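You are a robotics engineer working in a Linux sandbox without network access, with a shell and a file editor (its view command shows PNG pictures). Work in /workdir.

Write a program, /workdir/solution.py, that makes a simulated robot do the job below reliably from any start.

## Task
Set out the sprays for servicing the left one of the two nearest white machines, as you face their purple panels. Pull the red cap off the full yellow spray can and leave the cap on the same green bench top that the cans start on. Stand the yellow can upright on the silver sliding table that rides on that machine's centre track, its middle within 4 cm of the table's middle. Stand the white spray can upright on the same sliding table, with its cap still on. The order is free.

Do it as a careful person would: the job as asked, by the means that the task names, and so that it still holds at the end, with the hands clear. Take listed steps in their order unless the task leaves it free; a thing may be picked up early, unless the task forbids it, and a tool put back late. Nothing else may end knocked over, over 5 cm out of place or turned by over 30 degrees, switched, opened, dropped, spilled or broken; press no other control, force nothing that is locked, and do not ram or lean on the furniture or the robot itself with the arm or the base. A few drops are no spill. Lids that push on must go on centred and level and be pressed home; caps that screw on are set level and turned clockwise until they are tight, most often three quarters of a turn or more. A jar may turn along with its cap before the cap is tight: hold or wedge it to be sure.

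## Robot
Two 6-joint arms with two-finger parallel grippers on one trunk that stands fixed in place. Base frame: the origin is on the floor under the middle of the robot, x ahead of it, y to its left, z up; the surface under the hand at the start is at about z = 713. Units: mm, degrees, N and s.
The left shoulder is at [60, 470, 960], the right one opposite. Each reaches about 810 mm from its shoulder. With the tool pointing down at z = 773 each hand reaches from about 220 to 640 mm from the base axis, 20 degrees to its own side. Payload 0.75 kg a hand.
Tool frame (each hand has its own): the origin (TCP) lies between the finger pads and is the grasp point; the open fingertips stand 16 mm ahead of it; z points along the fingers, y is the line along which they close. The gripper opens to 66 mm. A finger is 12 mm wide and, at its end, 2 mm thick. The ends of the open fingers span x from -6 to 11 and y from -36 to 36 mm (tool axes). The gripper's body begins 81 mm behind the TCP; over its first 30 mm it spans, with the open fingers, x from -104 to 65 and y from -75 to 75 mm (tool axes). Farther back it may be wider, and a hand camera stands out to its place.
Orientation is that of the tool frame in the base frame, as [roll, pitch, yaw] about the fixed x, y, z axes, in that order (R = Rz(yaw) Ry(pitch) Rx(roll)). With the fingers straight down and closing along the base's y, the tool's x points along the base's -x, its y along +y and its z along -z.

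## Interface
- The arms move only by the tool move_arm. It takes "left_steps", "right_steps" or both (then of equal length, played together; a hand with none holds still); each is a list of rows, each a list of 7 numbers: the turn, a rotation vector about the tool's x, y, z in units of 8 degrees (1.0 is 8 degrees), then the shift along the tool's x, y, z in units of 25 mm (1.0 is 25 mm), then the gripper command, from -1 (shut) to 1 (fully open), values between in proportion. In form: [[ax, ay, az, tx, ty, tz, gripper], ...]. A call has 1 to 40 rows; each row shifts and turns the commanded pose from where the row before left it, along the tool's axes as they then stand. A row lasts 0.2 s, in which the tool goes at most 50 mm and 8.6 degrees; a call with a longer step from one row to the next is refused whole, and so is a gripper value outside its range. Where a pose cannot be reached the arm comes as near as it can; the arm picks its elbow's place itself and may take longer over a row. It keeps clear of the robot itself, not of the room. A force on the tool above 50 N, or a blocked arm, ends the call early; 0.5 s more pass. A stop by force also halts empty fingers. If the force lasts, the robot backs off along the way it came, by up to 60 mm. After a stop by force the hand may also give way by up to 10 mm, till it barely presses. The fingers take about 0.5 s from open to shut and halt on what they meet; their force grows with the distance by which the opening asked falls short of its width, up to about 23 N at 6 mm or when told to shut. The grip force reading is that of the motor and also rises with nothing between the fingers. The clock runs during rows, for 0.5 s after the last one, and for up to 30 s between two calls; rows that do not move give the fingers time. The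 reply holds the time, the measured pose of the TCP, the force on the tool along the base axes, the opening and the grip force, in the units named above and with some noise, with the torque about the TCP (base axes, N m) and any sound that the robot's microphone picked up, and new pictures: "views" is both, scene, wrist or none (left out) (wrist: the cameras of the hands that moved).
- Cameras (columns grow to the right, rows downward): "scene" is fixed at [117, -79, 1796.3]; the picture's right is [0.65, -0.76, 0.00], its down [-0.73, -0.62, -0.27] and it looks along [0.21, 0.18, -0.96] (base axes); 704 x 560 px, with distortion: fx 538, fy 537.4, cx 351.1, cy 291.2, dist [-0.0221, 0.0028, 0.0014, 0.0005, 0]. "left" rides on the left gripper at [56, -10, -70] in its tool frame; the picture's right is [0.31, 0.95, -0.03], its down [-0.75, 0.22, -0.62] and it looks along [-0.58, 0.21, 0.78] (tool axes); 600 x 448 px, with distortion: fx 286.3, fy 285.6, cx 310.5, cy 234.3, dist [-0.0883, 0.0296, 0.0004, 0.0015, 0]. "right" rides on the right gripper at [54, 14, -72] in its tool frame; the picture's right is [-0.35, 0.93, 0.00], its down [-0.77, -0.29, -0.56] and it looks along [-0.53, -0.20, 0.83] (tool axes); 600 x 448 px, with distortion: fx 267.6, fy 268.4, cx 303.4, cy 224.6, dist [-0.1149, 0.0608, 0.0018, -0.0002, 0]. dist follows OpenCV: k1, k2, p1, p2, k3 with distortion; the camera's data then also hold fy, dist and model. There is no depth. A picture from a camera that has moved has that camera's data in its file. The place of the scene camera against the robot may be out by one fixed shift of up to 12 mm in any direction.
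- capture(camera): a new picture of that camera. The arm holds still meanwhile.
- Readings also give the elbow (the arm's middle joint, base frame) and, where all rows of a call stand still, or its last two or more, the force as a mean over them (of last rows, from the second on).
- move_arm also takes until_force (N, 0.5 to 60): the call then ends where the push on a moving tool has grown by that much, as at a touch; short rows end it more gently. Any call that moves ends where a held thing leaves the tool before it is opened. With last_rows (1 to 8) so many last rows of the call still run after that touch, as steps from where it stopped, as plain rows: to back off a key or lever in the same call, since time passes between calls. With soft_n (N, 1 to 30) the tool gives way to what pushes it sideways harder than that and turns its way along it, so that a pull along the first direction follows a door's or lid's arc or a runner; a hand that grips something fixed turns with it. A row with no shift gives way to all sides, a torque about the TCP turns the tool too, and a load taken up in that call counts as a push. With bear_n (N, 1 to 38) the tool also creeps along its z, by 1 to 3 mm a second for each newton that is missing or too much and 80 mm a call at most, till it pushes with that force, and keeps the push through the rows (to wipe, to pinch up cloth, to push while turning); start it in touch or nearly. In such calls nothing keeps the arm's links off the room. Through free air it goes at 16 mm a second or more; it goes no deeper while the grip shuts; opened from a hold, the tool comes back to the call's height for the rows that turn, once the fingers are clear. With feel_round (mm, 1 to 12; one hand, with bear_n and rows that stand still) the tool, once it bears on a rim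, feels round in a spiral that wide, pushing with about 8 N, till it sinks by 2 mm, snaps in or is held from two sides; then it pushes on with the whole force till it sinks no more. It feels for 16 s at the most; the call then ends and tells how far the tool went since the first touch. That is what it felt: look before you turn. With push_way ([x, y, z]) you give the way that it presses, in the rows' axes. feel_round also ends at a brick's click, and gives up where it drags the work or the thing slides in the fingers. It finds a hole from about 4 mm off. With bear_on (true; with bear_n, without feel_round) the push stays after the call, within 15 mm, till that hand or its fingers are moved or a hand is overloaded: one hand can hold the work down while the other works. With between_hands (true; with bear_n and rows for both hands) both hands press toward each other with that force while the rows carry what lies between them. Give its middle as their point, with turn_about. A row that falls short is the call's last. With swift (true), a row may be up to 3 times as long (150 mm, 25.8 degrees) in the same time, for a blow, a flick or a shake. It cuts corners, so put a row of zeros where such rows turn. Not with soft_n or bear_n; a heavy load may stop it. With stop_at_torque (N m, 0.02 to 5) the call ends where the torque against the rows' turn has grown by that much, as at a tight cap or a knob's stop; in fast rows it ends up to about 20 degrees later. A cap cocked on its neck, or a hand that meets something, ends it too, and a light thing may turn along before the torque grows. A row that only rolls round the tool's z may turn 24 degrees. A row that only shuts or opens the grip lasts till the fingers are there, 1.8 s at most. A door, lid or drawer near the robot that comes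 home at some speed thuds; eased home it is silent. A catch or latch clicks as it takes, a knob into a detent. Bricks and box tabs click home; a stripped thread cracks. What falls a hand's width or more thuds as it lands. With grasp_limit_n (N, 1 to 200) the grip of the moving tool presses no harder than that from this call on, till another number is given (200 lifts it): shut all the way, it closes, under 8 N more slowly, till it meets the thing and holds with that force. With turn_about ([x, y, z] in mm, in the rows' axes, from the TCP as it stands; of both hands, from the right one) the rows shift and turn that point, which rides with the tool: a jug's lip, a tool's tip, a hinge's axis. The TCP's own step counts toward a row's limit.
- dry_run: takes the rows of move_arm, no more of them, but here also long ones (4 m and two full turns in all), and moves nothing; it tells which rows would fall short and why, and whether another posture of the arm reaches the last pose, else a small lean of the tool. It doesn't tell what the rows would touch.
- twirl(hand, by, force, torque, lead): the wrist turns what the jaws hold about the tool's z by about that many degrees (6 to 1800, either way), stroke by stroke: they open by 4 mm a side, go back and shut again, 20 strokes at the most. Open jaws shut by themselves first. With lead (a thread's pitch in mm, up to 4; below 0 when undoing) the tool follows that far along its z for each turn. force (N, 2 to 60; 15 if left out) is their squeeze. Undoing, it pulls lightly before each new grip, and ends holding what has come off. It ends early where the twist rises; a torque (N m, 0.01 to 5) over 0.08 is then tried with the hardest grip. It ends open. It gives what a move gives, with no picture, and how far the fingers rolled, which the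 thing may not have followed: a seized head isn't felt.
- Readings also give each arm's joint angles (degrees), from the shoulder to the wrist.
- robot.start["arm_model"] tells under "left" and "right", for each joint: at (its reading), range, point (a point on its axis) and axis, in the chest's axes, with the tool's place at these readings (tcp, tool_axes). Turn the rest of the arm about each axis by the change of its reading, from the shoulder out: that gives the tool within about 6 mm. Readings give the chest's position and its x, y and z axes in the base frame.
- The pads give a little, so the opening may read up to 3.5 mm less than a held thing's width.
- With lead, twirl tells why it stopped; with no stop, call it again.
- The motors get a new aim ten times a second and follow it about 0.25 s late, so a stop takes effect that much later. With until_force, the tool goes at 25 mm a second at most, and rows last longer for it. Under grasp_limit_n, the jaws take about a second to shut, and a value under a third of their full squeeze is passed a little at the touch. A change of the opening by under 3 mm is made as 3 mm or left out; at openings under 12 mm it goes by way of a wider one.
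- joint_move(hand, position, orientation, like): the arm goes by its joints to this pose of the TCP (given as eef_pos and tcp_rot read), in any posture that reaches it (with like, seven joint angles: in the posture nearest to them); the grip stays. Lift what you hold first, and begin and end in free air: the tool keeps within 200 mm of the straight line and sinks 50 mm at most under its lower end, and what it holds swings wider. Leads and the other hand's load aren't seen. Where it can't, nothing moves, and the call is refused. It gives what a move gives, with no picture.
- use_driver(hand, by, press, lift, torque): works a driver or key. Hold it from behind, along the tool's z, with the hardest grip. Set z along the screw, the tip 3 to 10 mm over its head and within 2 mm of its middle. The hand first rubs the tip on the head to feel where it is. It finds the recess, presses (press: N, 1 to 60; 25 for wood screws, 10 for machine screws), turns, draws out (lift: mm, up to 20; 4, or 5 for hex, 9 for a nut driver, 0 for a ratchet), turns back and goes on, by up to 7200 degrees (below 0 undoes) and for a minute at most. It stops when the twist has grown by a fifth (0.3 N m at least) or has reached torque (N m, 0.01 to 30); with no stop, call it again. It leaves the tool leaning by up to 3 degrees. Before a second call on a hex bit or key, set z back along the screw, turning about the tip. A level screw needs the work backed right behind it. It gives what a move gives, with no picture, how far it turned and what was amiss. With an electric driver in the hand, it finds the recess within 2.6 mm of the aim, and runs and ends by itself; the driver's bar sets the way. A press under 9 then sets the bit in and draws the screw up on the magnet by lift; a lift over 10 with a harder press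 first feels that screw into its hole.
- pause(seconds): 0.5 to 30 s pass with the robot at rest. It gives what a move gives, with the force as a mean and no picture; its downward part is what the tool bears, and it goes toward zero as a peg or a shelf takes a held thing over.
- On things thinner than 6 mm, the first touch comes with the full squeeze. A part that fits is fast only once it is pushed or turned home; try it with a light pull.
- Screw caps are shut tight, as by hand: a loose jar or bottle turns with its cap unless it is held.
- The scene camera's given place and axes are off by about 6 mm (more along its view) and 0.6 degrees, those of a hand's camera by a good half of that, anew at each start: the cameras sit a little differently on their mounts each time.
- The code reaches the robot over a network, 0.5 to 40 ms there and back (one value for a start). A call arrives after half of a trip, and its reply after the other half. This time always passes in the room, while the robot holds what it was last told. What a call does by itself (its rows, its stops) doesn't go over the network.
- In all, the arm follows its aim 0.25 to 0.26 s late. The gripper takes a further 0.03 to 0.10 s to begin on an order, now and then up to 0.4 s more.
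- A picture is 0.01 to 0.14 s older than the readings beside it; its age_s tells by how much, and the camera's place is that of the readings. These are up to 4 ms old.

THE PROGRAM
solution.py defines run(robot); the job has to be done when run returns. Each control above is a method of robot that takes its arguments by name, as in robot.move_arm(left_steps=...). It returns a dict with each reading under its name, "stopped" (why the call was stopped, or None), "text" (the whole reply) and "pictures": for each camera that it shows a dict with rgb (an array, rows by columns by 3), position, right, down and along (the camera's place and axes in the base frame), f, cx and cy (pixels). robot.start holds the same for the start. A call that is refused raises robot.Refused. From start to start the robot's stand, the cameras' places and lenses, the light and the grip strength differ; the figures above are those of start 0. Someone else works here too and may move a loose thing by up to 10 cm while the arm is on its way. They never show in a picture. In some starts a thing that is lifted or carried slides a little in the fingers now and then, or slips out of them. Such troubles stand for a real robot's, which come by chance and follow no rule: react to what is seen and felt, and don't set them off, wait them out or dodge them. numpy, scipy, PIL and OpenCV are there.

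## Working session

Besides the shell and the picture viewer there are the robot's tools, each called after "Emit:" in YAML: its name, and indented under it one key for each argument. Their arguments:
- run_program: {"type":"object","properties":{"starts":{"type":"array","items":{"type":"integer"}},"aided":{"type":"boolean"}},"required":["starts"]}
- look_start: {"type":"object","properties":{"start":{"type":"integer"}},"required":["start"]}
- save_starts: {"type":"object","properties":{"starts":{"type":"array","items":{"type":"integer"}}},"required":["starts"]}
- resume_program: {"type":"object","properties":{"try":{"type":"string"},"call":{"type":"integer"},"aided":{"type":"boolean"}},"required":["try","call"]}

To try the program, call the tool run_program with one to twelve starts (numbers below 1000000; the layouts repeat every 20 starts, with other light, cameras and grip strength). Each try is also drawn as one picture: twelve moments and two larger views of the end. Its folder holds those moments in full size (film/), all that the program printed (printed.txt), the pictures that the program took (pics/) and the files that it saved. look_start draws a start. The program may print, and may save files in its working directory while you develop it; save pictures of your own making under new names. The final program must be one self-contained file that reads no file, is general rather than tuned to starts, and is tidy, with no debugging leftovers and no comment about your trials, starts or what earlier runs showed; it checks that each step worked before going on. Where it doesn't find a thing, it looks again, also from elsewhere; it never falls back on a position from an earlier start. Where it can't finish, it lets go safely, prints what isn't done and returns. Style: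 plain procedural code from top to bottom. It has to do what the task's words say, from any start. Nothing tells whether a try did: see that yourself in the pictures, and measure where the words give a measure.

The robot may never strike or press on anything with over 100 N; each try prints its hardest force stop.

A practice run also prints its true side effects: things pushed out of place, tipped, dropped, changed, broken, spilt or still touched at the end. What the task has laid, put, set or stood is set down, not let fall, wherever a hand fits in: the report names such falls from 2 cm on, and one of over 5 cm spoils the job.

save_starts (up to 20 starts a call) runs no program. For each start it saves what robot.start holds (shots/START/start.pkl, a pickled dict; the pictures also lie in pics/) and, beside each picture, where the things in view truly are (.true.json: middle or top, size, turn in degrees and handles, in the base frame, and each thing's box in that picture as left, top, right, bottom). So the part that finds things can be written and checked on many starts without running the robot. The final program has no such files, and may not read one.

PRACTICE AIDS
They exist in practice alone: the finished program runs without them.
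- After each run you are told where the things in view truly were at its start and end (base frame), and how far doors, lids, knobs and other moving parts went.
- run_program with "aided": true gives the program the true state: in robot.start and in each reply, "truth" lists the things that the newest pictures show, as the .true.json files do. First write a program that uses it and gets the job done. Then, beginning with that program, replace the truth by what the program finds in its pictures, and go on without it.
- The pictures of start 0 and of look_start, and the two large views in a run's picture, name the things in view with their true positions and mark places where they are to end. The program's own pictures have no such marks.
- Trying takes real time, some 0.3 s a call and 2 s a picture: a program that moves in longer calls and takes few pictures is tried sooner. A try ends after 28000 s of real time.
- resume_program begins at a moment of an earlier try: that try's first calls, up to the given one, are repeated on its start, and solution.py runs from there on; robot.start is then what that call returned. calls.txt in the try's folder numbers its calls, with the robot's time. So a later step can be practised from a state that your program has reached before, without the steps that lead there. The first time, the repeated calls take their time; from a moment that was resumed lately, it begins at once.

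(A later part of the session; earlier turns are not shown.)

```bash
    lines = pixels[:, None] + offsets[:, None] * normals[:, None]
    profile = np.mean([sample(view.image, lines + k * along[:, None]) for k in (-1.5, -0.5, 0.5, 1.5)], 0)
    light = profile[..., :2].mean(2)
    before, after = light[:, :-16], light[:, 16:]
    if inside == "slot":
        strength = 20 * gaussian_filter1d(light, 3, axis=1, order=2)
        gate = light[:, 8:-8] < 0.85 * np.minimum(before, after)
    else:
        if inside in ("purple", "dark"):
            strength = 6 * gaussian_filter1d(light, 1.6, axis=1, order=1)
        else:
            strength = 8 * np.linalg.norm(gaussian_filter1d(profile, 1.6, axis=1, order=1), axis=2)
        colour = sample(view.colours[inside], lines)
        gate = colour[:, 2:-14] * (1 - 0.5 * colour[:, 14:-2])
    mask = np.ones_like(view.free) if inside == "dark" else view.free
    free = sample(mask, lines) > 0.99
    free = free[:, :-16] & free[:, 16:]
    left, middle, right = strength[:, 7:-9], strength[:, 8:-8], strength[:, 9:-7]
    score = np.minimum(middle / (np.maximum(before, after) + 40), 0.6) * gate * free
    score *= (middle >= left) & (middle > right)
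    offsets = offsets[8:-8]
    best = np.arange(len(points)), (score * (1 - 0.5 * abs(offsets) / reach)).argmax(1)
    peak = 0.25 * (left - right)[best] / np.minimum((left - 2 * middle + right)[best], -1e-6)
    return SimpleNamespace(pixels=pixels + (offsets[best[1]] + peak)[:, None] * normals, normals=normals,
                           found=score[best] > 0.1, in_sight=free[:, len(offsets) // 2])


def join_edges(parts):
    return SimpleNamespace(**{key: np.concatenate([vars(part)[key] for part in parts]) for key in vars(parts[0])})


def edge_misses(lens, camera, points, edges):
    """How far, in pixels, each model point lies from the edge found for it (0 where none was)."""
    return np.where(edges.found, ((project(lens, camera, points) - edges.pixels) * edges.normals).sum(1), 0)


def line_points(lines, trim):
    """Points and tangents along straight lines given as (start, end, count)."""
    points, tangents = [], []
    for start, end, count in lines:
        way = np.subtract(end, start) / np.linalg.norm(np.subtract(end, start))
        points.append(np.linspace(start + trim * way, end - trim * way, count))
        tangents.append(np.tile(way, (count, 1)))
    return np.vstack(points), np.vstack(tangents)


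# ---------------------------------------------------------------- calibration by the machine

def on_panel(y, up, out=0.0):
    return PANEL_FOOT + up * PANEL_UP + out * PANEL_OUT + (0, y, 0)


def machine_model():
    """The borders of the panel and its screen, then the slots of the track and of the table."""
    y0, y1, v0, v1 = PANEL
    panel = [on_panel(y, v) for y, v in ((y0, v0), (y1, v0), (y1, v1), (y0, v1))]
    y0, y1, v0, v1 = SCREEN
    screen = [on_panel(y, v, 1.4) for y, v in ((y1, v0), (y0, v0), (y0, v1), (y1, v1))]
    lines = [(panel[i], panel[(i + 1) % 4], (26, 10)[i % 2]) for i in range(4)]
    lines += [(screen[i], screen[(i + 1) % 4], 8) for i in range(4)]
    lines += [((150, y, BODY_TOP), (380, y, BODY_TOP), 8) for y in (-TRACK_SLOT, TRACK_SLOT)]
    lines += [((x, -170, TABLE_TOP), (x, 170, TABLE_TOP), 18) for x in (-TABLE_SLOT, TABLE_SLOT)]
    points, tangents = line_points(lines, 10)
    return SimpleNamespace(points=points, tangents=tangents, slot=points[:, 2] > BODY_TOP - 1,
                           sliding=points[:, 2] > TABLE_TOP - 1)


def machine_points(job, calibration):
    return job.machine.points * calibration[0] + np.outer(job.machine.sliding, (calibration[1], 0, 0))


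def finger_model(gap):
    """The outline of both fingertips in the tool frame."""
    lines = []
    for side in (-1, 1):
        a, b, c, d, e = (np.array([x, side * (gap / 2 + y), z]) for x, y, z in [
            (-12.8, 3.15, -24), (0.8, -0.55, 14.1), (10.3, -0.55, 14.1), (10.3, 1.85, 14.1), (18.1, 17.9, -24)])
        lines += [(*ends[::side], count) for ends, count in (((a, b), 12), ((b, c), 4), ((d, e), 12))]
    return line_points(lines, 3)


def camera_doubt(job, view):
    """The expected camera pose, and a square root of the covariance of its shift and turn."""
    camera = camera_pose(view, job.calibration)
    slopes = np.array([step_between(camera, camera_pose(view, job.calibration + probe)) / probe.sum()
                       for probe in np.diag(1e-3 * SPREAD)]).T
    floor = np.diag([1.5, 1.5, 1.5, 0.25, 0.25, 0.25]) ** 2
    return camera, np.linalg.cholesky(slopes @ job.covariance @ slopes.T + floor)


def guess_cameras(job, view, camera, doubt):
    """Camera poses, in units of the doubt, from which the panel would cover the purple pixels."""
    purple = [on_panel(y, v) for y in (-245, -180, -150, -115, 55, 90, 130, 165, 245) for v in (10, 45, 85, 118)]
    other = [on_panel(y, v) for y in np.linspace(-240, 240, 9) for v in (-12, 140)]
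    other += [on_panel(y, v) for y in (-268, -92, -30, 32, 268) for v in (35, 70, 105)]
    points = np.array(purple + other) * job.scale
    guesses = 1.2 * job.random.normal(size=(30000 if doubt[0, 0] > 50 else 5000, 6))
    for blur, jitter in ((8, 0.3), (6, 0.2), (4, 0.1), (3, 0.05), (2, 0.025), (2, 0)):
        steps = guesses @ doubt.T
        cameras = np.tile(np.eye(4), (len(steps), 1, 1))
        cameras[:, :3, 3] = steps[:, :3]
        cameras[:, :3, :3] = Rotation.from_rotvec(steps[:, 3:], degrees=True).as_matrix()
        pixels = project(view.arm.lens, camera @ cameras, points)
        seen = sample(cv2.GaussianBlur(view.colours["purple"], (0, 0), blur), pixels)
        seen[:, :len(purple)] -= 0.3
        seen[:, len(purple):] *= -1
        score = (seen * sample(view.free, pixels)).sum(1) - 0.1 * (guesses ** 2).sum(1)
        best = guesses[np.argsort(-score)[:100]]
        guesses = np.vstack([best, np.repeat(best, 30, 0) + jitter * job.random.normal(size=(3000, 6))])
    return best[[0, 5, 20, 60]]


def match_machine(job, view):
    """The machine's edges in this view, or None where they can't be told for sure."""
    camera, doubt = camera_doubt(job, view)
    model, points, lens = job.machine, machine_points(job, job.calibration), view.arm.lens
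    spread = np.linalg.norm(doubt, axis=1)
    guesses = [np.zeros(6)]
    if spread[:3].max() > 4 or spread[3:].max() > 0.6:
        guesses += list(guess_cameras(job, view, camera, doubt))

    def posed(guess):
        return camera @ frame(*np.split(doubt @ guess, 2))

    best = None
    for guess in guesses:
        for reach in (12, 7, 4, 3):
            edges = join_edges([find_edges(view, posed(guess), points[part], model.tangents[part], inside, reach)
                                for part, inside in ((~model.slot, "purple"), (model.slot, "slot"))])
            guess, _ = robust_fit(lambda g: edge_misses(lens, posed(g), points, edges),
                                  guess, 0, np.ones(6), reach / 7, 2)
        edges.found &= abs(edge_misses(lens, posed(guess), points, edges)) < 0.8
        crossing = edges.found & (abs(model.tangents[:, 1]) < 0.5)
        enough = max(30 if len(guesses) == 1 else 60, 0.6 * (edges.in_sight & ~model.slot).sum())
        if edges.found.sum() >= enough and crossing.sum() >= 10 and np.linalg.norm(guess) < 7:
            if best is None or edges.found.sum() > best.found.sum():
                best = edges
    return best


def match_fingers(view):
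    """The fingertips' outline in this view, or None."""
    points, tangents = finger_model(view.gap)
    arm, shift = view.arm, step_between(view.arm.mount, view.arm.errors[2])[:3]
    for reach in (20, 10, 5, 3):
        edges = find_edges(view, arm.mount @ frame(shift), points, tangents, "dark", reach)
        shift, _ = robust_fit(lambda s: edge_misses(arm.lens, arm.mount @ frame(s), points, edges),
                              shift, 0, np.full(3, 3.0), reach / 7, 2)
    edges.found &= abs(edge_misses(arm.lens, arm.mount @ frame(shift), points, edges)) < 1
    per_finger = edges.found.reshape(2, -1).sum(1)
    return (arm, points, edges) if per_finger.min() >= 8 and per_finger.sum() >= 32 else None


def recalibrate(job):
    def misses(calibration):
        points = machine_points(job, calibration)
        parts = [edge_misses(view.arm.lens, camera_pose(view, calibration), points, edges)
                 for view, edges in job.machine_sightings]
        parts += [2 * edge_misses(arm.lens, arm_errors(arm, calibration)[2], outline, edges)
                  for arm, outline, edges in job.finger_sightings]
        return np.concatenate(parts)

    calibration = job.calibration
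    for _ in range(6):
        worst = np.percentile(abs(misses(calibration)), 99)
        calibration, covariance = robust_fit(misses, calibration, job.prior, SPREAD, max(0.7, worst / 4), 1)
        if worst < 2.8:
            break
    set_calibration(job, calibration, covariance)


def look(job, arm):
    """Take a picture with this hand and refine the calibration by what it shows."""
    view = make_view(arm, job.robot.capture(camera=arm.name)["pictures"][arm.name], job.reading)
    fingers = match_fingers(view) if sum(seen[0] is arm for seen in job.finger_sightings) < 5 else None
    if fingers:
        job.finger_sightings.append(fingers)
    edges = match_machine(job, view)
    view.matched = edges is not None
    if view.matched:
        job.machine_sightings.append((SimpleNamespace(arm=arm, joints=view.joints, rounding=view.rounding), edges))
        recalibrate(job)
    return view


# ---------------------------------------------------------------- finding the cans

def outline(kind, shape, eye):
    """The outline of an upright can seen from eye: points of the unit cylinder, and tangents."""
    towards = eye[:2] - shape[:2]
    facing = np.degrees(np.arctan2(towards[1], towards[0]))
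    half = np.degrees(np.arccos(min(1, shape[2] / np.linalg.norm(towards))))
    heights = np.linspace(0.04, 0.97 if kind.capped else kind.shoulder - 0.03, 20)
    widths = np.where((heights > kind.shoulder) & (kind.shoulder > 0), CAP_TO_BODY, 1)
    points, tangents = [], []
    for side in (-1, 1):
        points.append(np.c_[widths[:, None] * heading(facing + side * half), heights])
        tangents.append(np.tile((0, 0, -side), (20, 1)))
    rims = [(facing + np.linspace(-0.8, 0.8, 10) * half, 1, 0, -1)]
    if kind.capped:
        rims.append((facing + 180 + np.linspace(-0.9, 0.9, 20) * (180 - half), widths[-1], 1, -1))
    for angles, width, height, way in rims:
        points.append(np.c_[width * heading(angles), np.full(len(angles), height)])
        tangents.append(np.c_[way * heading(angles + 90), np.zeros(len(angles))])
    return np.vstack(points), np.vstack(tangents)


def on_can(unit, shape, foot):
    """Points of the unit cylinder on one can or many, each given as (x, y, radius, height)."""
    shape = shape[..., None, :]
    return np.concatenate([shape[..., :2] + unit[..., :2] * shape[..., 2:3], foot + unit[..., 2:] * shape[..., 3:]], -1)


def colour_score(job, view, kind, shapes, foot):
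    """How well each of these cans would explain the colours in the view."""
    camera = camera_pose(view, job.calibration)
    towards = camera[:2, 3] - shapes[:, :2]
    facing = np.degrees(np.arctan2(towards[:, 1], towards[:, 0]))[:, None]
    top = 1 if kind.capped else kind.shoulder
    levels = np.linspace(0.08, top - 0.05, 6)

    def share(colour, spots):
        angle, width, height = np.array(spots, float).T
        unit = np.concatenate([width[:, None] * heading(facing + angle), (0 * facing + height)[..., None]], -1)
        pixels = project(view.arm.lens, camera, on_can(unit, shapes, foot))
        free = sample(view.free, pixels)
        return (sample(view.colours[colour], pixels) * free).sum(1) / np.maximum(free.sum(1), 0.7 * len(spots))

    body = [(angle, 1, level) for angle in (-45, 0, 45) for level in levels]
    beside = [(angle, 1.35, level) for angle in (-85, 85) for level in levels]
    beside += [(angle, 1.35, 0) for angle in (-40, 0, 40)]
    if kind.capped:
        body += [(angle, 0.7, 1) for angle in range(0, 360, 60)]
        beside += [(angle, 1.35, 1) for angle in range(120, 241, 30)]
    stripe = np.max([share("red", [(angle, 1, kind.stripe + off) for angle in (-45, -20, 0, 20, 45)])
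                     for off in (-0.03, 0, 0.03)], 0)
    score = share(kind.colour, body) - 0.6 * share(kind.colour, beside) + 0.4 * np.minimum(2 * stripe, 1)
    if kind.shoulder > 0:
        score -= share("red", [(0, 1, level) for level in (0.1, 0.25, 0.4, 0.5)])
    if kind.capped:
        red_top = share("red", [(angle, 0.6, 1) for angle in range(0, 360, 90)])
        score -= red_top if kind.colour == "pale" else 1 - red_top
    return score


def fit_can(job, views, kind, shape, foot, spread, lowest=0.0):
    """Fit the outline above the share lowest of the height. Gives the shape and its support in the last view."""
    cameras = [camera_pose(view, job.calibration) for view in views]
    prior = shape
    for reach in (9, 5, 3):
        sights = []
        for view, camera in zip(views, cameras):
            unit, tangents = outline(kind, shape, camera[:3, 3])
            hidden_rim = (unit[:, 2] == 1) & (camera[2, 3] < foot + shape[3] + 5)
            used = (unit[:, 2] >= lowest) & ~hidden_rim
            points = on_can(unit[used], shape, foot)
            sights.append((view.arm.lens, camera, unit[used],
                           find_edges(view, camera, points, tangents[used], kind.colour, reach)))

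        def misses(trial):
            return np.concatenate([edge_misses(lens, camera, on_can(unit, trial, foot), edges)
                                   for lens, camera, unit, edges in sights])

        shape, _ = robust_fit(misses, shape, prior, spread, reach / 6, 2)
    lens, camera, unit, edges = sights[-1]
    close = edges.found & (abs(edge_misses(lens, camera, on_can(unit, shape, foot), edges)) < 1.3)
    return shape, close.sum() / max(edges.in_sight.sum(), 10)


def detect(job, view, thing, area):
    """Seek the thing standing within area (x0, x1, y0, y1); note its place and size if it is there."""
    kind = KINDS[thing.name]
    sizes = [thing.shape[2:]] if thing.measured else [thing.shape[2:] * (1, k) for k in (0.88, 0.94, 1, 1.06, 1.12)]
    shapes = np.array([(x, y, *size) for size in sizes
                       for x in np.arange(area[0], area[1], 6) for y in np.arange(area[2], area[3], 6)])
    score = np.concatenate([colour_score(job, view, kind, part, thing.foot)
                            for part in np.array_split(shapes, 1 + len(shapes) // 8000)])
    spread = np.array([20, 20, 0.5, 1.5] if thing.measured else [20, 20, 3, 12])
    best, best_shape = 0, None
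    for _ in range(4):
        pick = score.argmax()
        if score[pick] < 0.5:
            break
        shape, support = fit_can(job, [view], kind, shapes[pick], thing.foot, spread)
        colour = colour_score(job, view, kind, shape[None], thing.foot)[0]
        if support > 0.5 and colour > 0.6 and support + colour > best:
            best, best_shape = support + colour, shape
        score[np.linalg.norm(shapes - shapes[pick], axis=1) < 15] = -1
    if best_shape is not None:
        thing.shape, thing.found = best_shape, True
    return best_shape is not None
EOF
python3 - <<'EOF'
s=open('/workdir/dev/p1.py').read()
s=s.replace("    margin = 1.5 + np.sqrt(np.diag(arm.mount_covariance)).max()\n","")
s=s.replace("""            (-1 - margin, 14 + margin, (0, 11)), (2 + margin, 14 + margin, (0, 11)),
            (6 - margin, -58, (-24, 26)), (36 + margin, -48, (-24, 26))] for x in xs])""","""            (-2, 16, (0, 11)), (4, 16, (0, 11)), (4, -58, (-24, 26)), (38, -48, (-24, 26))] for x in xs])""")
s=s.replace("def tool_at(job, arm, q)","def tool_at(arm, q)").replace("tool_at(job, arm,","tool_at(arm,")
open('/workdir/dev/p1.py','w').write(s)
EOF
cat > p2.py <<'EOF'


# ---------------------------------------------------------------- room to move

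def arm_points(arm, q):
    """Points on the hand and under the forearm."""
    shoulder, offsets, _ = arm.errors
    forearm = carry_points(shoulder @ elbow_frame(q + offsets), np.outer((0, 80, 160, 220, 270), (0, 0, 1)))
    return np.vstack([carry_points(tool_at(arm, q), HAND_POINTS), forearm - (0, 0, 35)])


def room_clearance(job, points):
    """About how far the points keep from the bench, the machine and the robot's stand."""
    unit = points / job.scale
    x, y, z = unit.T
    body = np.max([BODY_FRONT - x, abs(y) - BODY_HALF, z - BODY_TOP, (unit - PANEL_FOOT) @ PANEL_OUT - 8], 0)
    table = np.max([abs(x - job.table[0] / job.scale) - TABLE_HALF[0], abs(y) - TABLE_HALF[1], z - TABLE_TOP], 0)
    button = np.linalg.norm(unit - STOP_BUTTON, axis=1) - 40
    own = carry_points(frame(job.calibration[2:5], (0, 0, job.calibration[5])), points)
    stand = np.maximum(own[:, 0] - STAND_FRONT, own[:, 2] - STAND_TOP)
    return min(job.scale * np.min([z, body, table, button, GANTRY_FRONT - x]), stand.min())


def thing_clearance(thing, points):
    aside = np.linalg.norm(points[:, :2] - thing.shape[:2], axis=1) - thing.shape[2]
    return np.maximum(aside, points[:, 2] - thing.foot - thing.shape[3]).min()


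def joint_slack(q):
    return min((q - JOINT_LOW).min(), (JOINT_HIGH - q).min())


def clearance(job, arm, q, things):
    points = arm_points(arm, q)
    return min([room_clearance(job, points)] + [thing_clearance(thing, points) for thing in things])


def slack(job, arm, poses, things):
    """The least margin along these poses: to the joints' ends in degrees, to the room in units of 2 mm."""
    least, before = np.inf, None
    for pose in poses:
        q = joints_for(arm, pose)
        least = min(least, joint_slack(q))
        if least < 0 or (before is not None and abs(q - before).max() > 120):
            return min(least, -1)
        least, before = min(least, clearance(job, arm, q, things) / 2), q
    return least


def standing(job, but=None):
    return [thing for thing in (job.white, job.yellow, job.cap)
            if thing.found and thing is not but and thing is not job.left.load and thing is not job.right.load]


# ---------------------------------------------------------------- moving

def send(job, arm, rows):
    """Play rows (shift, turn) and keep track of the pose that the arm has been told."""
    for first in range(0, len(rows), 40):
        part = rows[first:first + 40]
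        steps = [[*(row[3:] / 8).tolist(), *(row[:3] / 25).tolist(), arm.grip] for row in part]
        job.reading = job.robot.move_arm(**{arm.name + "_steps": steps})
        for row in part:
            arm.aim = arm.aim @ frame(row[:3], row[3:])
        if job.reading["stopped"]:
            arm.aim = read_pose(arm, job.reading)
            raise Trouble(f"the {arm.name} arm was stopped: {job.reading['stopped']}")


def play(job, arm, postures, pace=30):
    """Go through these joint angles at no more than pace mm a row."""
    rows, aim = [], arm.aim
    for q in postures:
        goal = forward(q)
        step = step_between(aim, goal)
        count = int(max(np.linalg.norm(step[:3]) / pace, np.linalg.norm(step[3:]) / 8)) + 1
        for left in range(count, 0, -1):
            rows.append(step_between(aim, goal) / left)
            aim = aim @ frame(rows[-1][:3], rows[-1][3:])
    send(job, arm, rows)


def set_grip(job, arm, grip):
    """Open (1) or shut (-1) the fingers. Gives the gap."""
    arm.grip = grip
    send(job, arm, [np.zeros(6)] * 4)
    return job.reading[arm.name + "_finger_gap"]


def joint_line(start, end):
    span = np.linalg.norm(forward(start)[:3, 3] - forward(end)[:3, 3])
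    return list(np.linspace(start, end, 2 + int(max(abs(end - start).max() / 6, span / 22)))[1:])


def travel(job, arm, goal, back_off=True):
    """Go to these joint angles through free air, by way of raised postures where that is needed."""
    start, things = read_joints(arm, job.reading), standing(job)
    other = job.right if arm is job.left else job.left
    other_points = arm_points(other, read_joints(other, job.reading))

    def room(q):
        apart = np.linalg.norm(arm_points(arm, q)[:, None] - other_points, axis=2).min()
        return min(clearance(job, arm, q, things), apart - 20)

    needed = min(30, room(start) - 3, room(goal) - 3)
    for lift in ((0, 0), (0, 8), (8, 0), (8, 8), (8, 20), (20, 8), (20, 20), (35, 35)):
        corners = [start, start - (0, lift[0], 0, 0, 0, 0), goal - (0, lift[1], 0, 0, 0, 0), goal]
        path = [q for a, b in zip(corners, corners[1:]) for q in joint_line(a, b)]
        if min(room(q) for q in path) >= needed:
            play(job, arm, path)
            return
    raise Trouble(f"the {arm.name} arm has no free way")


def nudge(job, arm, goal, learn=0.3):
    """One short move that allows for the joints' friction and sag. Gives what is still missing (x, y, z)."""
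    wanted = joints_for(arm, goal)
    way = np.clip((wanted - read_joints(arm, job.reading)) / 0.25, -1, 1)
    play(job, arm, [wanted + arm.sag + arm.friction * way], pace=12)
    miss = learn * np.clip(wanted - read_joints(arm, job.reading), -0.6, 0.6)
    arm.sag = np.clip(arm.sag + miss, -3, 3)
    arm.friction = np.clip(arm.friction + miss * way, 0.3 * JOINT_FRICTION, 2 * JOINT_FRICTION)
    return goal[:3, 3] - tool_now(job, arm)[:3, 3]


def settle(job, arm, goal, across=1.5, tries=6):
    """Nudge until the tool is within across mm of the goal along its closing line, and near it otherwise."""
    for _ in range(tries):
        miss = nudge(job, arm, goal)
        if abs(miss @ goal[:3, 1]) < across and np.linalg.norm(miss) < 2 + across:
            break


def lower(job, arm, goal, height, step):
    """Come down on the goal from height above it. Gives the height left where the hand is held up, else None."""
    for left in np.linspace(height, 0, 1 + int(np.ceil(height / step)))[1:]:
        behind = -nudge(job, arm, raised(goal, left))[2]
        if behind > 6:
            return left + behind
    return None


# ---------------------------------------------------------------- looking round

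def pick_viewpoint(job, arm, targets, used, distance):
    """Joint angles, high over the bench and unlike those used, from which the camera sees the targets."""
    free, middle, side = unhidden(arm, 66), targets.mean(0), np.sign(arm.shoulder[1])
    other = job.right if arm is job.left else job.left
    other_points = arm_points(other, read_joints(other, job.reading))
    now, best, best_score = read_joints(arm, job.reading), None, -np.inf
    for q in job.random.uniform([15, -45, 45, -30, 20, -165], [85, 40, 160, 140, 115, 60], (1500, 6)):
        q = q * (-side, 1, 1, -side, 1, -side)
        camera = tool_at(arm, q) @ arm.errors[2]
        sight = camera[:3, 3] - middle
        score = (5 * sample(free, project(arm.lens, camera, targets)).mean()
                 + min([np.linalg.norm((q - u) * (2, 2, 2, 1, 1, 0.5)) for u in used] + [120]) / 100
                 - abs(q - now).max() / 300 - abs(np.linalg.norm(sight) - distance) / 200
                 - 3 * max(0, 0.65 - sight[2] / np.linalg.norm(sight)))
        if score > best_score:
            points = arm_points(arm, q)
            if (points[:-5, 2].min() > 330 * job.scale and clearance(job, arm, q, standing(job)) > 60
                    and np.linalg.norm(points[:, None] - other_points, axis=2).min() > 100):
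                best, best_score = q, score
    if best is None:
        raise Trouble(f"the {arm.name} hand has nowhere to look from")
    used.append(best)
    return best


def find_machine(job):
    """Look down from high up, from one place after another, until the machine is recognised."""
    for arm in (job.right, job.left):
        start = read_joints(arm, job.reading)
        high = np.r_[start[0], PARKED[1:]]
        play(job, arm, joint_line(start, high) + (joint_line(high, PARKED) if arm is job.right else []))
    for q in ((-45, -8, 60, 0, 105, 120), (-35, 5, 50, 0, 100, 110), (-60, -5, 60, 0, 100, 135),
              (-45, -25, 80, 0, 85, 160), (-20, -8, 60, -20, 105, 110), (-70, 10, 45, 0, 100, 160)):
        play(job, job.left, joint_line(read_joints(job.left, job.reading), np.array(q, float)))
        if look(job, job.left).matched:
            return
    raise Trouble("the machine was not found")


def calibrate_arm(job, arm, wanted):
    used, matched = [read_joints(arm, job.reading)], 0
    for _ in range(wanted + 5):
        travel(job, arm, pick_viewpoint(job, arm, machine_points(job, job.calibration), used, 380))
        matched += look(job, arm).matched
        if matched >= wanted and any(seen[0] is arm for seen in job.finger_sightings):
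            return
    if matched < 3:
        raise Trouble(f"the {arm.name} camera does not recognise the machine")


def around(thing, reach):
    return thing.shape[0] - reach, thing.shape[0] + reach, thing.shape[1] - reach, thing.shape[1] + reach


def seek(job, arm, thing, area, tries=5):
    """Look for the thing from one place after another. Tells whether it was found."""
    used = []
    for _ in range(tries):
        targets = np.array([(x, y, thing.foot + z) for x in np.linspace(*area[:2], 4)
                            for y in np.linspace(*area[2:], 8) for z in (0, thing.shape[3])])
        travel(job, arm, pick_viewpoint(job, arm, targets, used, 380))
        view = look(job, arm)
        for other in (job.white, job.yellow):
            if other is not thing and not other.found and other.foot == thing.foot:
                detect(job, view, other, area)
        if detect(job, view, thing, area):
            return True
    return False


def bench_front(job):
    return job.scale * np.array([BENCH_EDGE, BODY_FRONT, -420, 220])


# ---------------------------------------------------------------- planning the grips

def grip_on(thing, part, azimuth, pitch):
    """A grip on the can's body or its cap: the height over the foot, and the depth between the fingers."""
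    _, _, radius, height = thing.shape
    shoulder = KINDS[thing.name].shoulder * height
    if part == "cap":
        level = height - 3
        tilt = np.radians(pitch)
        depth = min(38, (level - shoulder - 6 - 5 * np.cos(tilt)) / np.sin(tilt) - 16)
    else:
        level = shoulder - (24 if thing.name == "white can" else 46)
        depth = np.clip((2 * radius + 11 - GAP_AT_TCP) / GAP_SLOPE, 15, 27)
    return SimpleNamespace(level=level, depth=depth, azimuth=azimuth, pitch=pitch, part=part)


def grip_pose(grip, xy, foot, azimuth=None):
    return hand_pose(xy, foot + grip.level, grip.azimuth if azimuth is None else azimuth, grip.pitch, grip.depth)


def finger_drop(depth, pitch):
    """How far the fingers hang below the gripped point, over the can."""
    return max(19, (depth + 16) * np.sin(np.radians(pitch)) + 6)


def approach_poses(thing, grip):
    """The tool's poses for the look from above, for the close look, and just over the thing."""
    xy, top = thing.shape[:2], thing.foot + thing.shape[3]
    over = top + finger_drop(grip.depth, grip.pitch) + 8
    close = over + 5 if grip.pitch > 30 else top + 10
    return (hand_pose(xy - 100 * heading(grip.azimuth), top + 70, grip.azimuth, 68, 0),
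            hand_pose(xy - 70 * heading(grip.azimuth), close, grip.azimuth, grip.pitch, 0),
            hand_pose(xy, over, grip.azimuth, grip.pitch, grip.depth))


def grip_options(job, arm, thing, part, pitches, others):
    """For each pitch, the best grip and its slack."""
    options = []
    for pitch in pitches:
        grips = [grip_on(thing, part, -np.sign(arm.shoulder[1]) * turn, pitch) for turn in range(10, 125, 5)]
        slacks = [slack(job, arm, [*approach_poses(thing, grip)[1:], grip_pose(grip, thing.shape[:2], thing.foot)],
                        others) for grip in grips]
        best = np.argmax(np.minimum(slacks, 15) - [abs(abs(grip.azimuth) - 88) / 100 for grip in grips])
        options.append((slacks[best], grips[best]))
    return options


def carry_poses(job, thing, grip, drop):
    """From over the thing's place to over the drop, high enough to clear the table."""
    level = max(thing.foot, drop.foot) + 25
    count = 3 + int(np.linalg.norm(drop.xy - thing.shape[:2]) / 25)
    return [grip_pose(grip, xy, level, azimuth) for xy, azimuth in
            zip(np.linspace(thing.shape[:2], drop.xy, count), np.linspace(grip.azimuth, drop.azimuth, count))]


def exit_poses(thing, grip, drop, count):
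    """Up along the released thing until the fingers are over its widest part."""
    kind = KINDS[thing.name]
    top = thing.shape[3] * (1 if kind.capped else kind.shoulder) + finger_drop(grip.depth, drop.exit_pitch) + 6
    return [hand_pose(drop.xy, drop.foot + level, drop.azimuth, pitch, grip.depth) for level, pitch in
            zip(np.linspace(grip.level, top, count), np.linspace(grip.pitch, drop.exit_pitch, count))]


def best_drop(job, arm, thing, grip, xy, others):
    """The best way to stand the can at xy on the table with this grip, and its slack."""
    radial = np.degrees(np.arctan2(*(xy - arm.errors[0][:2, 3])[::-1]))
    options = []
    for azimuth in radial + np.arange(-30, 21, 5):
        for exit_pitch in {grip.pitch, min(grip.pitch, 5), 0}:
            drop = SimpleNamespace(xy=xy, foot=job.table[2], azimuth=azimuth, exit_pitch=exit_pitch)
            margin = min(slack(job, arm, exit_poses(thing, grip, drop, 3), others), 15)
            options.append((margin - (grip.pitch - exit_pitch) / 10, drop))
    best = (-np.inf, None)
    for margin, drop in sorted(options, key=lambda option: -option[0]):
        if margin <= best[0]:
            break
        margin = min(margin, slack(job, arm, carry_poses(job, thing, grip, drop), others))
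        best = max(best, (margin, drop), key=lambda option: option[0])
    return best


def yellow_spots(job):
    """The table's middle, and places a little nearer to the left shoulder, each with its cost."""
    nearer = job.left.errors[0][:2, 3] - job.table[:2]
    return [(job.table[:2] + off * nearer / np.linalg.norm(nearer), off / 8) for off in (0, 10, 20)]


def white_spots(job):
    """Places near the table's ends; each costs as much as a can there would hinder the yellow one."""
    room = TABLE_HALF * job.scale - job.white.shape[2] - 18
    grips = grip_options(job, job.left, job.yellow, "body", (8, 18), [])
    spots = []
    for share in ((-1, 1), (0, 1), (1, 1), (-1, -1), (-1, -0.8), (0, -1)):
        xy = job.table[:2] + room * share
        there = SimpleNamespace(shape=np.r_[xy, job.white.shape[2:]], foot=job.table[2])
        margin = max(min(margin, best_drop(job, job.left, job.yellow, grip, yellow_spots(job)[1][0], [there])[0])
                     for margin, grip in grips)
        spots.append((xy, -2 * margin))
    return spots


def plan_can(job, can, spots):
    """The grip and the drop that leave the most slack for taking the can to one of the spots."""
    others, options = standing(job, but=can), []
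    for pick_margin, grip in grip_options(job, job.left, can, "body", (8, 13, 18, 23), others):
        for xy, cost in spots if pick_margin > 0 else ():
            margin, drop = best_drop(job, job.left, can, grip, xy, others)
            if margin > 0:
                options.append((min(pick_margin, margin) + margin / 10 - cost - abs(grip.pitch - 15) / 10, grip, drop))
    if not options:
        raise Trouble(f"the left hand cannot take the {can.name} to the table")
    return max(options, key=lambda option: option[0])[1:]


def plan_cap(job):
    """The grip on the red cap, and a place for it on the bench to the right of the can."""
    can, options = job.yellow, []
    shoulder = KINDS[can.name].shoulder * can.shape[3]
    for pick_margin, grip in grip_options(job, job.right, can, "cap", (38, 44, 50), standing(job, but=can)):
        for aside in (130, 170, 210):
            xy = np.array([job.scale * (BENCH_EDGE + BODY_FRONT) / 2, can.shape[1] - aside])
            for azimuth in range(60, 125, 5):
                poses = [grip_pose(grip, xy, level - shoulder, azimuth) for level in (shoulder + 45, shoulder / 2, 0)]
                margin = min(pick_margin, min(joint_slack(joints_for(job.right, pose)) for pose in poses),
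                             room_clearance(job, carry_points(poses[-1], HAND_POINTS[HAND_POINTS[:, 2] < 0])) / 2)
                if margin > 0:
                    cost = abs(azimuth - grip.azimuth) / 50 + aside / 100 + grip.pitch / 5
                    drop = SimpleNamespace(xy=xy, foot=0.0, azimuth=azimuth, exit_pitch=grip.pitch)
                    options.append((min(margin, 8) - cost, grip, drop))
    if not options:
        raise Trouble("the right hand cannot take the red cap to the bench")
    return max(options, key=lambda option: option[0])[1:]


# ---------------------------------------------------------------- handling

def reachable_look(arm, thing, grip):
    """Joint angles for the look from above, with the hand as steep as the arm allows."""
    pose = approach_poses(thing, grip)[0]
    for flatter in range(0, 45, 5):
        q = joints_for(arm, pose @ frame(turn=(0, -flatter, 0)))
        if joint_slack(q) > 2:
            return q
    raise Trouble(f"the {arm.name} hand cannot look down on the {thing.name}")


def line_up(job, arm, can, grip):
    """Measure the can from above and from close by. Tells whether it is still where the plan has it."""
    kind, planned = KINDS[can.name], can.shape
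    lowest = kind.shoulder if grip.part == "cap" else 0
    travel(job, arm, reachable_look(arm, can, grip))
    above = look(job, arm)
    if grip.part == "body":
        if not detect(job, above, can, around(can, 125)):
            can.found = False
            return False
        can.measured = True
        if np.linalg.norm(can.shape - planned) > 12:
            return False
    travel(job, arm, joints_for(arm, approach_poses(can, grip)[1]))
    close = look(job, arm)
    shape, support = fit_can(job, [above, close], kind, can.shape, can.foot, np.array([10, 10, 0.5, 1.5]), lowest)
    if support < 0.3:
        return False
    can.shape = shape
    return True


def close_on(job, arm, can, grip):
    """Lower the open fingers over the can and shut them. Tells whether they hold it."""
    _, close, over = approach_poses(can, grip)
    goal = grip_pose(grip, can.shape[:2], can.foot)
    height = over[2, 3] - goal[2, 3]
    spare = (GAP_AT_TCP + GAP_SLOPE * min(grip.depth, 27)) / 2 - can.shape[2]
    play(job, arm, [joints_for(arm, raised(close, over[2, 3] + 15 - close[2, 3])), joints_for(arm, raised(over, 15))], 15)
    for aside in (0, 0, 2.5, -2.5):
        shifted = goal @ frame((0, aside, 0))
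        nudge(job, arm, raised(shifted, height + 7))
        settle(job, arm, raised(shifted, height), max(0.6, spare / 4), 10)
        if lower(job, arm, shifted, height, 6 if spare < 5 else 10) is None:
            settle(job, arm, shifted, max(1, spare / 4), 3)
            set_grip(job, arm, float(np.clip(1 - spare / 16, -1, 1)))
            arm.gap = set_grip(job, arm, -1)
            if arm.gap > 2 * can.shape[2] - 22:
                return True
            set_grip(job, arm, 1)
        rise(job, arm, raised(shifted, height + 7))
    play(job, arm, [joints_for(arm, raised(over, 30))], 15)
    return False


def rise(job, arm, goal, step=10):
    height = goal[2, 3] - tool_now(job, arm)[2, 3]
    for left in np.linspace(height, 0, 2 + int(abs(height) / step))[1:]:
        nudge(job, arm, raised(goal, -left))


def holds(job, arm):
    return job.reading[arm.name + "_finger_gap"] > arm.gap - 12


def take_can(job, can, spots):
    """Grip the can's body with the left hand. Gives the grip and the drop planned for it."""
    arm = job.left
    for _ in range(6):
        if not can.found and not seek(job, arm, can, bench_front(job)):
            break
        grip, drop = plan_can(job, can, spots)
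        if line_up(job, arm, can, grip):
            grip = grip_on(can, "body", grip.azimuth, grip.pitch)
            if close_on(job, arm, can, grip):
                arm.load = can
                return grip, drop
    raise Trouble(f"the {can.name} could not be " + ("gripped" if can.found else "found"))


def set_down(job, arm, grip, drop):
    """Lower the load until it stands, let go, and draw the hand up and back."""
    thing, goal = arm.load, grip_pose(grip, drop.xy, drop.foot, drop.azimuth)
    settle(job, arm, raised(goal, 18), 2, 8)
    learned = arm.sag, arm.friction
    left = lower(job, arm, raised(goal, -22), 40, 4)
    if not holds(job, arm):
        raise Trouble(f"the {thing.name} slipped out of the fingers")
    if left is None:
        raise Trouble(f"nothing took the {thing.name}'s weight")
    arm.sag, arm.friction = np.zeros(6), learned[1]
    nudge(job, arm, raised(goal, left - 23), 0)
    set_grip(job, arm, float(np.clip(arm.gap / 33 - 0.9, -1, 1)))
    set_grip(job, arm, 1)
    arm.load, thing.shape, thing.foot = None, np.r_[drop.xy, thing.shape[2:]], drop.foot
    for pose in exit_poses(thing, grip, drop, 10)[1:]:
        nudge(job, arm, pose)
    settle(job, arm, pose, 1.5, 3)
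    back = frame((*(-(grip.depth + thing.shape[2] + 45) * heading(drop.azimuth)), 25))
    play(job, arm, [joints_for(arm, back @ pose)], 12)


def move_to_table(job, grip, drop):
    arm, can = job.left, job.left.load
    start = grip_pose(grip, can.shape[:2], can.foot)
    over = carry_poses(job, can, grip, drop)
    lift = [raised(start, height) for height in np.linspace(0, over[0][2, 3] - start[2, 3], 12)[1:]]
    play(job, arm, [joints_for(arm, raised(pose, 12)) for pose in lift + over], 15)
    if not holds(job, arm):
        raise Trouble(f"the {can.name} slipped out of the fingers")
    set_down(job, arm, grip, drop)


def pull_cap(job, hold):
    """Pull the red cap off with the right hand while the left holds the can down, and put it on the bench."""
    arm, can, cap = job.right, job.yellow, job.cap
    for _ in range(4):
        grip, drop = plan_cap(job)
        if not (line_up(job, arm, can, grip) and close_on(job, arm, can, grip)):
            continue
        shoulder = KINDS[can.name].shoulder * can.shape[3]
        start = grip_pose(grip, can.shape[:2], can.foot)
        nudge(job, job.left, raised(hold, -6), 0)
        clear = raised(start, can.shape[3] - shoulder + 15)
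        play(job, arm, [joints_for(arm, clear)], 5)
        nudge(job, job.left, hold, 0)
        settle(job, arm, clear, 3, 3)
        if holds(job, arm):
            break
        set_grip(job, arm, 1)
    else:
        raise Trouble("the red cap did not come off")
    cap.shape = np.r_[can.shape[:2], CAP_TO_BODY * can.shape[2], can.shape[3] - shoulder]
    cap.foot, cap.found, cap.measured = can.shape[3] - 10, True, True
    can.name, arm.load = "open can", cap
    grip.level -= shoulder
    over = carry_poses(job, cap, grip, drop)
    down = [grip_pose(grip, drop.xy, level, drop.azimuth) for level in np.linspace(cap.foot, 30, 10)]
    play(job, arm, [joints_for(arm, pose) for pose in over + down], 15)
    set_down(job, arm, grip, drop)


# ---------------------------------------------------------------- the job

def begin(robot):
    job = SimpleNamespace(robot=robot, reading=robot.start, machine=machine_model(), machine_sightings=[],
                          finger_sightings=[], random=np.random.default_rng(0))
    for name in HANDS:
        shoulder = np.add(robot.start["chest position"], robot.start["arm_model"][name]["point"][1])
        arm = SimpleNamespace(name=name, shoulder=shoulder, lens=robot.start["pictures"][name], grip=1, gap=0,
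                              load=None, sag=np.zeros(6), friction=JOINT_FRICTION)
        arm.aim = read_pose(arm, robot.start)
        arm.mount = np.linalg.solve(arm.aim, picture_frame(arm, arm.lens))
        setattr(job, name, arm)
    job.prior = np.r_[1, 0, 600, 0, 750, np.zeros(len(SPREAD) - 5)]
    set_calibration(job, job.prior, np.diag(SPREAD ** 2))
    job.white, job.yellow, job.cap = (
        SimpleNamespace(name=name, shape=np.array([0, 0, 30.0, height]), foot=0.0, found=False, measured=False)
        for name, height in (("white can", 190), ("yellow can", 240), ("red cap", 45)))
    return job


def run(robot):
    job = begin(robot)
    find_machine(job)
    calibrate_arm(job, job.left, 5)
    for can in (job.white, job.yellow):
        can.shape = can.shape * job.scale
    for can in (job.white, job.yellow):
        if not can.found and not seek(job, job.left, can, bench_front(job)):
            raise Trouble(f"the {can.name} was not found")
    move_to_table(job, *take_can(job, job.white, white_spots(job)))
    travel(job, job.left, PARKED)
    calibrate_arm(job, job.right, 5)
    travel(job, job.right, PARKED)
    grip, drop = take_can(job, job.yellow, yellow_spots(job))
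    pull_cap(job, tool_now(job, job.left))
    travel(job, job.right, PARKED)
    move_to_table(job, grip, drop)
    travel(job, job.left, PARKED)
EOF
cat > wrap.py <<'EOF'


# ======== dev wrapper
import pickle, time, traceback, builtins, os
np.set_printoptions(precision=1, suppress=True, linewidth=220)
_LOG = []
_OUT = os.environ.get('DEVOUT', 'out.txt')
def _p(*a):
    with open(_OUT, 'a') as f: builtins.print(*a, file=f)
def print(*a):
    _p('PRINT', *a); builtins.print(*a)
class _Rec:
    def __init__(s, r): s.r = r; s.start = r.start; s.Refused = r.Refused; _LOG.append(('start', {}, r.start))
    def __getattr__(s, n):
        def f(**k):
            o = getattr(s.r, n)(**k); _LOG.append((n, k, o))
            if o.get('stopped'): _p('STOP', len(_LOG) - 1, o['stopped'])
            for key in o:
                if 'sound' in key or 'heard' in key: _p('SOUND', len(_LOG) - 1, o[key])
            return o
        return f
def _short(o):
    if isinstance(o, SimpleNamespace):
        if hasattr(o, 'errors'): return o.name
        if hasattr(o, 'robot') or hasattr(o, 'colour'): return ''
        if hasattr(o, 'image'): return 'view'
        return '{' + ' '.join(f'{k}={_short(v)}' for k, v in vars(o).items()) + '}'
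    if isinstance(o, np.ndarray): return str(o[:3, 3]) if o.shape == (4, 4) else (str(o) if o.size < 8 else '..')
    if isinstance(o, (tuple, list)): return '(' + ' '.join(_short(v) for v in o[:6]) + ')'
    return '%.2f' % o if isinstance(o, (float, np.floating)) else str(o)
def _trace(name, extra=None, args=True):
    if name not in globals(): return
    f = globals()[name]
    def g(*a, **k):
        t = time.process_time()
        try: o = f(*a, **k)
        except Trouble as e:
            _p(len(_LOG) - 1, name, 'TROUBLE', e); raise
        _p(len(_LOG) - 1, name, _short(a) if args else '', '->', _short(o), extra(o, *a) if extra else '', '[%.1fs]' % (time.process_time() - t)); return o
    globals()[name] = g
def _st(o, job, arm, *a):
    r = job.reading; n = arm.name
    return f"q{read_joints(arm, r).round().astype(int)} F{r[n + '_wrist_force']} gap {r[n + '_finger_gap']}"
def _lk(o, job, arm):
    if not o.matched: return 'NOMATCH q%s' % o.joints.round()
    v, e = job.machine_sightings[-1]; m = edge_misses(arm.lens, camera_pose(v, job.calibration), machine_points(job, job.calibration), e)[e.found]
    c = job.calibration
    return f"n{e.found.sum()} rms {m.std():.2f} f{len(job.finger_sightings)} s {c[0]:.3f} {c[1:6]} {c[ARM_START[arm.name]:][:15]}"
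_trace('look', _lk); _trace('nudge', _st, False); _trace('set_grip', _st); _trace('travel', _st)
for _n in ('fit_can', 'lower', 'plan_can', 'plan_cap', 'white_spots', 'line_up', 'close_on', 'take_can', 'set_down', 'pull_cap', 'seek', 'move_to_table'): _trace(_n, args=False)
_trace('detect', lambda o, job, v, t, *a: _short(t), False)
_run = run
def run(robot):
    try: _run(_Rec(robot))
    except Exception: _p(traceback.format_exc()); builtins.print(traceback.format_exc()[-300:])
    finally:
        if _OUT == 'out.txt': pickle.dump(_LOG, open('log.pkl', 'wb'))
EOF
cat > mk.sh <<'EOF'
#!/bin/bash
cd /workdir/dev; cat p1.py p2.py > main.py; cat main.py wrap.py > devsol.py
if [ "$1" = final ]; then cp main.py ../solution.py; else cp devsol.py ../solution.py; fi
EOF
chmod +x mk.sh; ./mk.sh
cat > t11.py <<'EOF'
import os;os.environ['DEVOUT']='/dev/stdout'
from devsol import *
import tl
L=pickle.load(open('../runs/007_start0/log.pkl','rb'))
class R:
    start=tl.shot(0)
    def capture(s,camera): return s.cur
r=R();job=begin(r)
for l in L[1:9]:
    r.cur=job.reading=l[3];v=look(job,job.left)
for l in L[9:12]:
    r.cur=job.reading=l[3];v=look(job,job.left)
    for c,h in ((job.white,190),(job.yellow,240)):
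        c.shape=np.array([0,0,30,h])*job.scale;detect(job,v,c,bench_front(job))
print(plan_can(job,job.white,white_spots(job)) and '');plan_cap(job)
EOF
python3 t11.py | grep -v fit_can
```

```text
-1 look ( left) -> view n126 rms 0.14 f1 s 0.971 [  0.  535.4  78.1 706.1   0.5] [ 0.8 -0.7  1.8 -0.1 -0.1 -0.  -0.  -0.7 -0.8 -2.9 -1.3 -1.4  2.8  1.9 -2.8] [0.7s]
-1 look ( left) -> view n130 rms 0.12 f2 s 0.950 [  0.  549.1  95.3 714.    2.8] [ 0.6 -0.8  1.4 -0.1 -0.1 -0.  -0.2  0.2 -0.6 -2.2 -3.9 -2.2  2.9  2.  -2.8] [0.3s]
-1 look ( left) -> view n128 rms 0.16 f3 s 0.952 [ -0.1 548.1  97.  712.9   2.7] [ 0.6 -0.8  1.5 -0.7 -0.1 -0.  -0.2 -0.1  0.  -2.6 -4.1 -1.5  3.3  2.  -2.8] [0.3s]
-1 look ( left) -> view n118 rms 0.18 f4 s 0.946 [ -0.1 546.7  96.7 716.1   2.7] [ 0.6 -0.8  1.4 -0.2  0.6 -0.  -0.2 -0.8 -0.2 -2.7 -3.9 -1.6  3.2  1.9 -2.8] [0.4s]
-1 look ( left) -> view n144 rms 0.18 f5 s 0.952 [ -0.1 550.4  93.8 713.2   2.8] [ 0.6 -0.8  1.5 -0.   0.5 -0.  -0.2 -0.3 -0.7 -2.7 -4.  -1.8  3.2  1.9 -2.8] [0.2s]
-1 look ( left) -> view n97 rms 0.33 f5 s 0.950 [  0.  549.2  94.5 713.8   2.7] [ 0.6 -0.8  1.5  0.1  0.5 -0.  -0.2 -0.3 -0.6 -2.7 -4.  -1.9  3.2  1.9 -2.8] [0.2s]
-1 look ( left) -> view n126 rms 0.11 f5 s 0.950 [  0.  549.1  94.5 713.7   2.7] [ 0.6 -0.8  1.5  0.1  0.4 -0.  -0.2 -0.4 -0.6 -2.7 -4.  -1.9  3.3  1.9 -2.8] [0.2s]
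-1 look ( left) -> view n149 rms 0.26 f5 s 0.949 [  0.  548.6  94.7 713.6   2.7] [ 0.6 -0.8  1.5  0.2  0.5 -0.  -0.2 -0.5 -0.6 -2.7 -3.9 -1.9  3.3  1.8 -2.8] [0.3s]
-1 look ( left) -> view n139 rms 0.24 f5 s 0.949 [ -0.  548.7  94.6 713.8   2.7] [ 0.6 -0.8  1.5  0.2  0.6 -0.  -0.2 -0.6 -0.6 -2.7 -3.9 -1.9  3.3  1.8 -2.8] [0.3s]
-1 detect  -> False {name=white can shape=[  0.    0.   28.5 180.4] foot=0.00 found=False measured=False} [0.2s]
-1 detect  -> True {name=yellow can shape=[-286.3 -174.1   33.   214.5] foot=0.00 found=True measured=False} [0.1s]
-1 look ( left) -> view n142 rms 0.50 f5 s 0.948 [  0.1 548.2  94.5 714.    2.7] [ 0.6 -0.8  1.4  0.4  0.6 -0.  -0.2 -0.7 -0.5 -2.8 -4.  -1.9  3.2  1.7 -2.8] [0.2s]
-1 detect  -> True {name=white can shape=[-263.4  -29.3   30.6  171.9] foot=0.00 found=True measured=False} [0.2s]
-1 detect  -> True {name=yellow can shape=[-281.2 -190.6   31.2  214.3] foot=0.00 found=True measured=False} [0.1s]
-1 look ( left) -> view n124 rms 0.20 f5 s 0.948 [  0.  548.   94.7 714.2   2.7] [ 0.6 -0.8  1.4  0.4  0.6 -0.  -0.2 -0.7 -0.5 -2.8 -4.  -1.9  3.2  1.7 -2.8] [0.2s]
-1 detect  -> True {name=white can shape=[-266.7  -26.4   30.4  170.7] foot=0.00 found=True measured=False} [0.2s]
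-1 detect  -> True {name=yellow can shape=[-291.9 -196.7   32.1  201.9] foot=0.00 found=True measured=False} [0.1s]
-1 white_spots  -> (([-53.  116.6] 8.90) ([  0.  116.6] 3.71) ([ 53.1 116.6] -14.66) ([ -53.  -116.6] 2) ([-53.  -93.2] 2) ([   0.  -116.6] -23.32))  [0.9s]
-1 plan_can  -> ({level=106.58 depth=19.21 azimuth=-90.00 pitch=23 part=body} {xy=[   0.  -116.6] foot=192.89 azimuth=-72.59 exit_pitch=23})  [0.7s]
PRINT 
-1 plan_cap  -> ({level=198.85 depth=19.62 azimuth=90.00 pitch=44 part=cap} {xy=[-269.7 -326.7] foot=0.00 azimuth=95 exit_pitch=44})  [0.1s]
```

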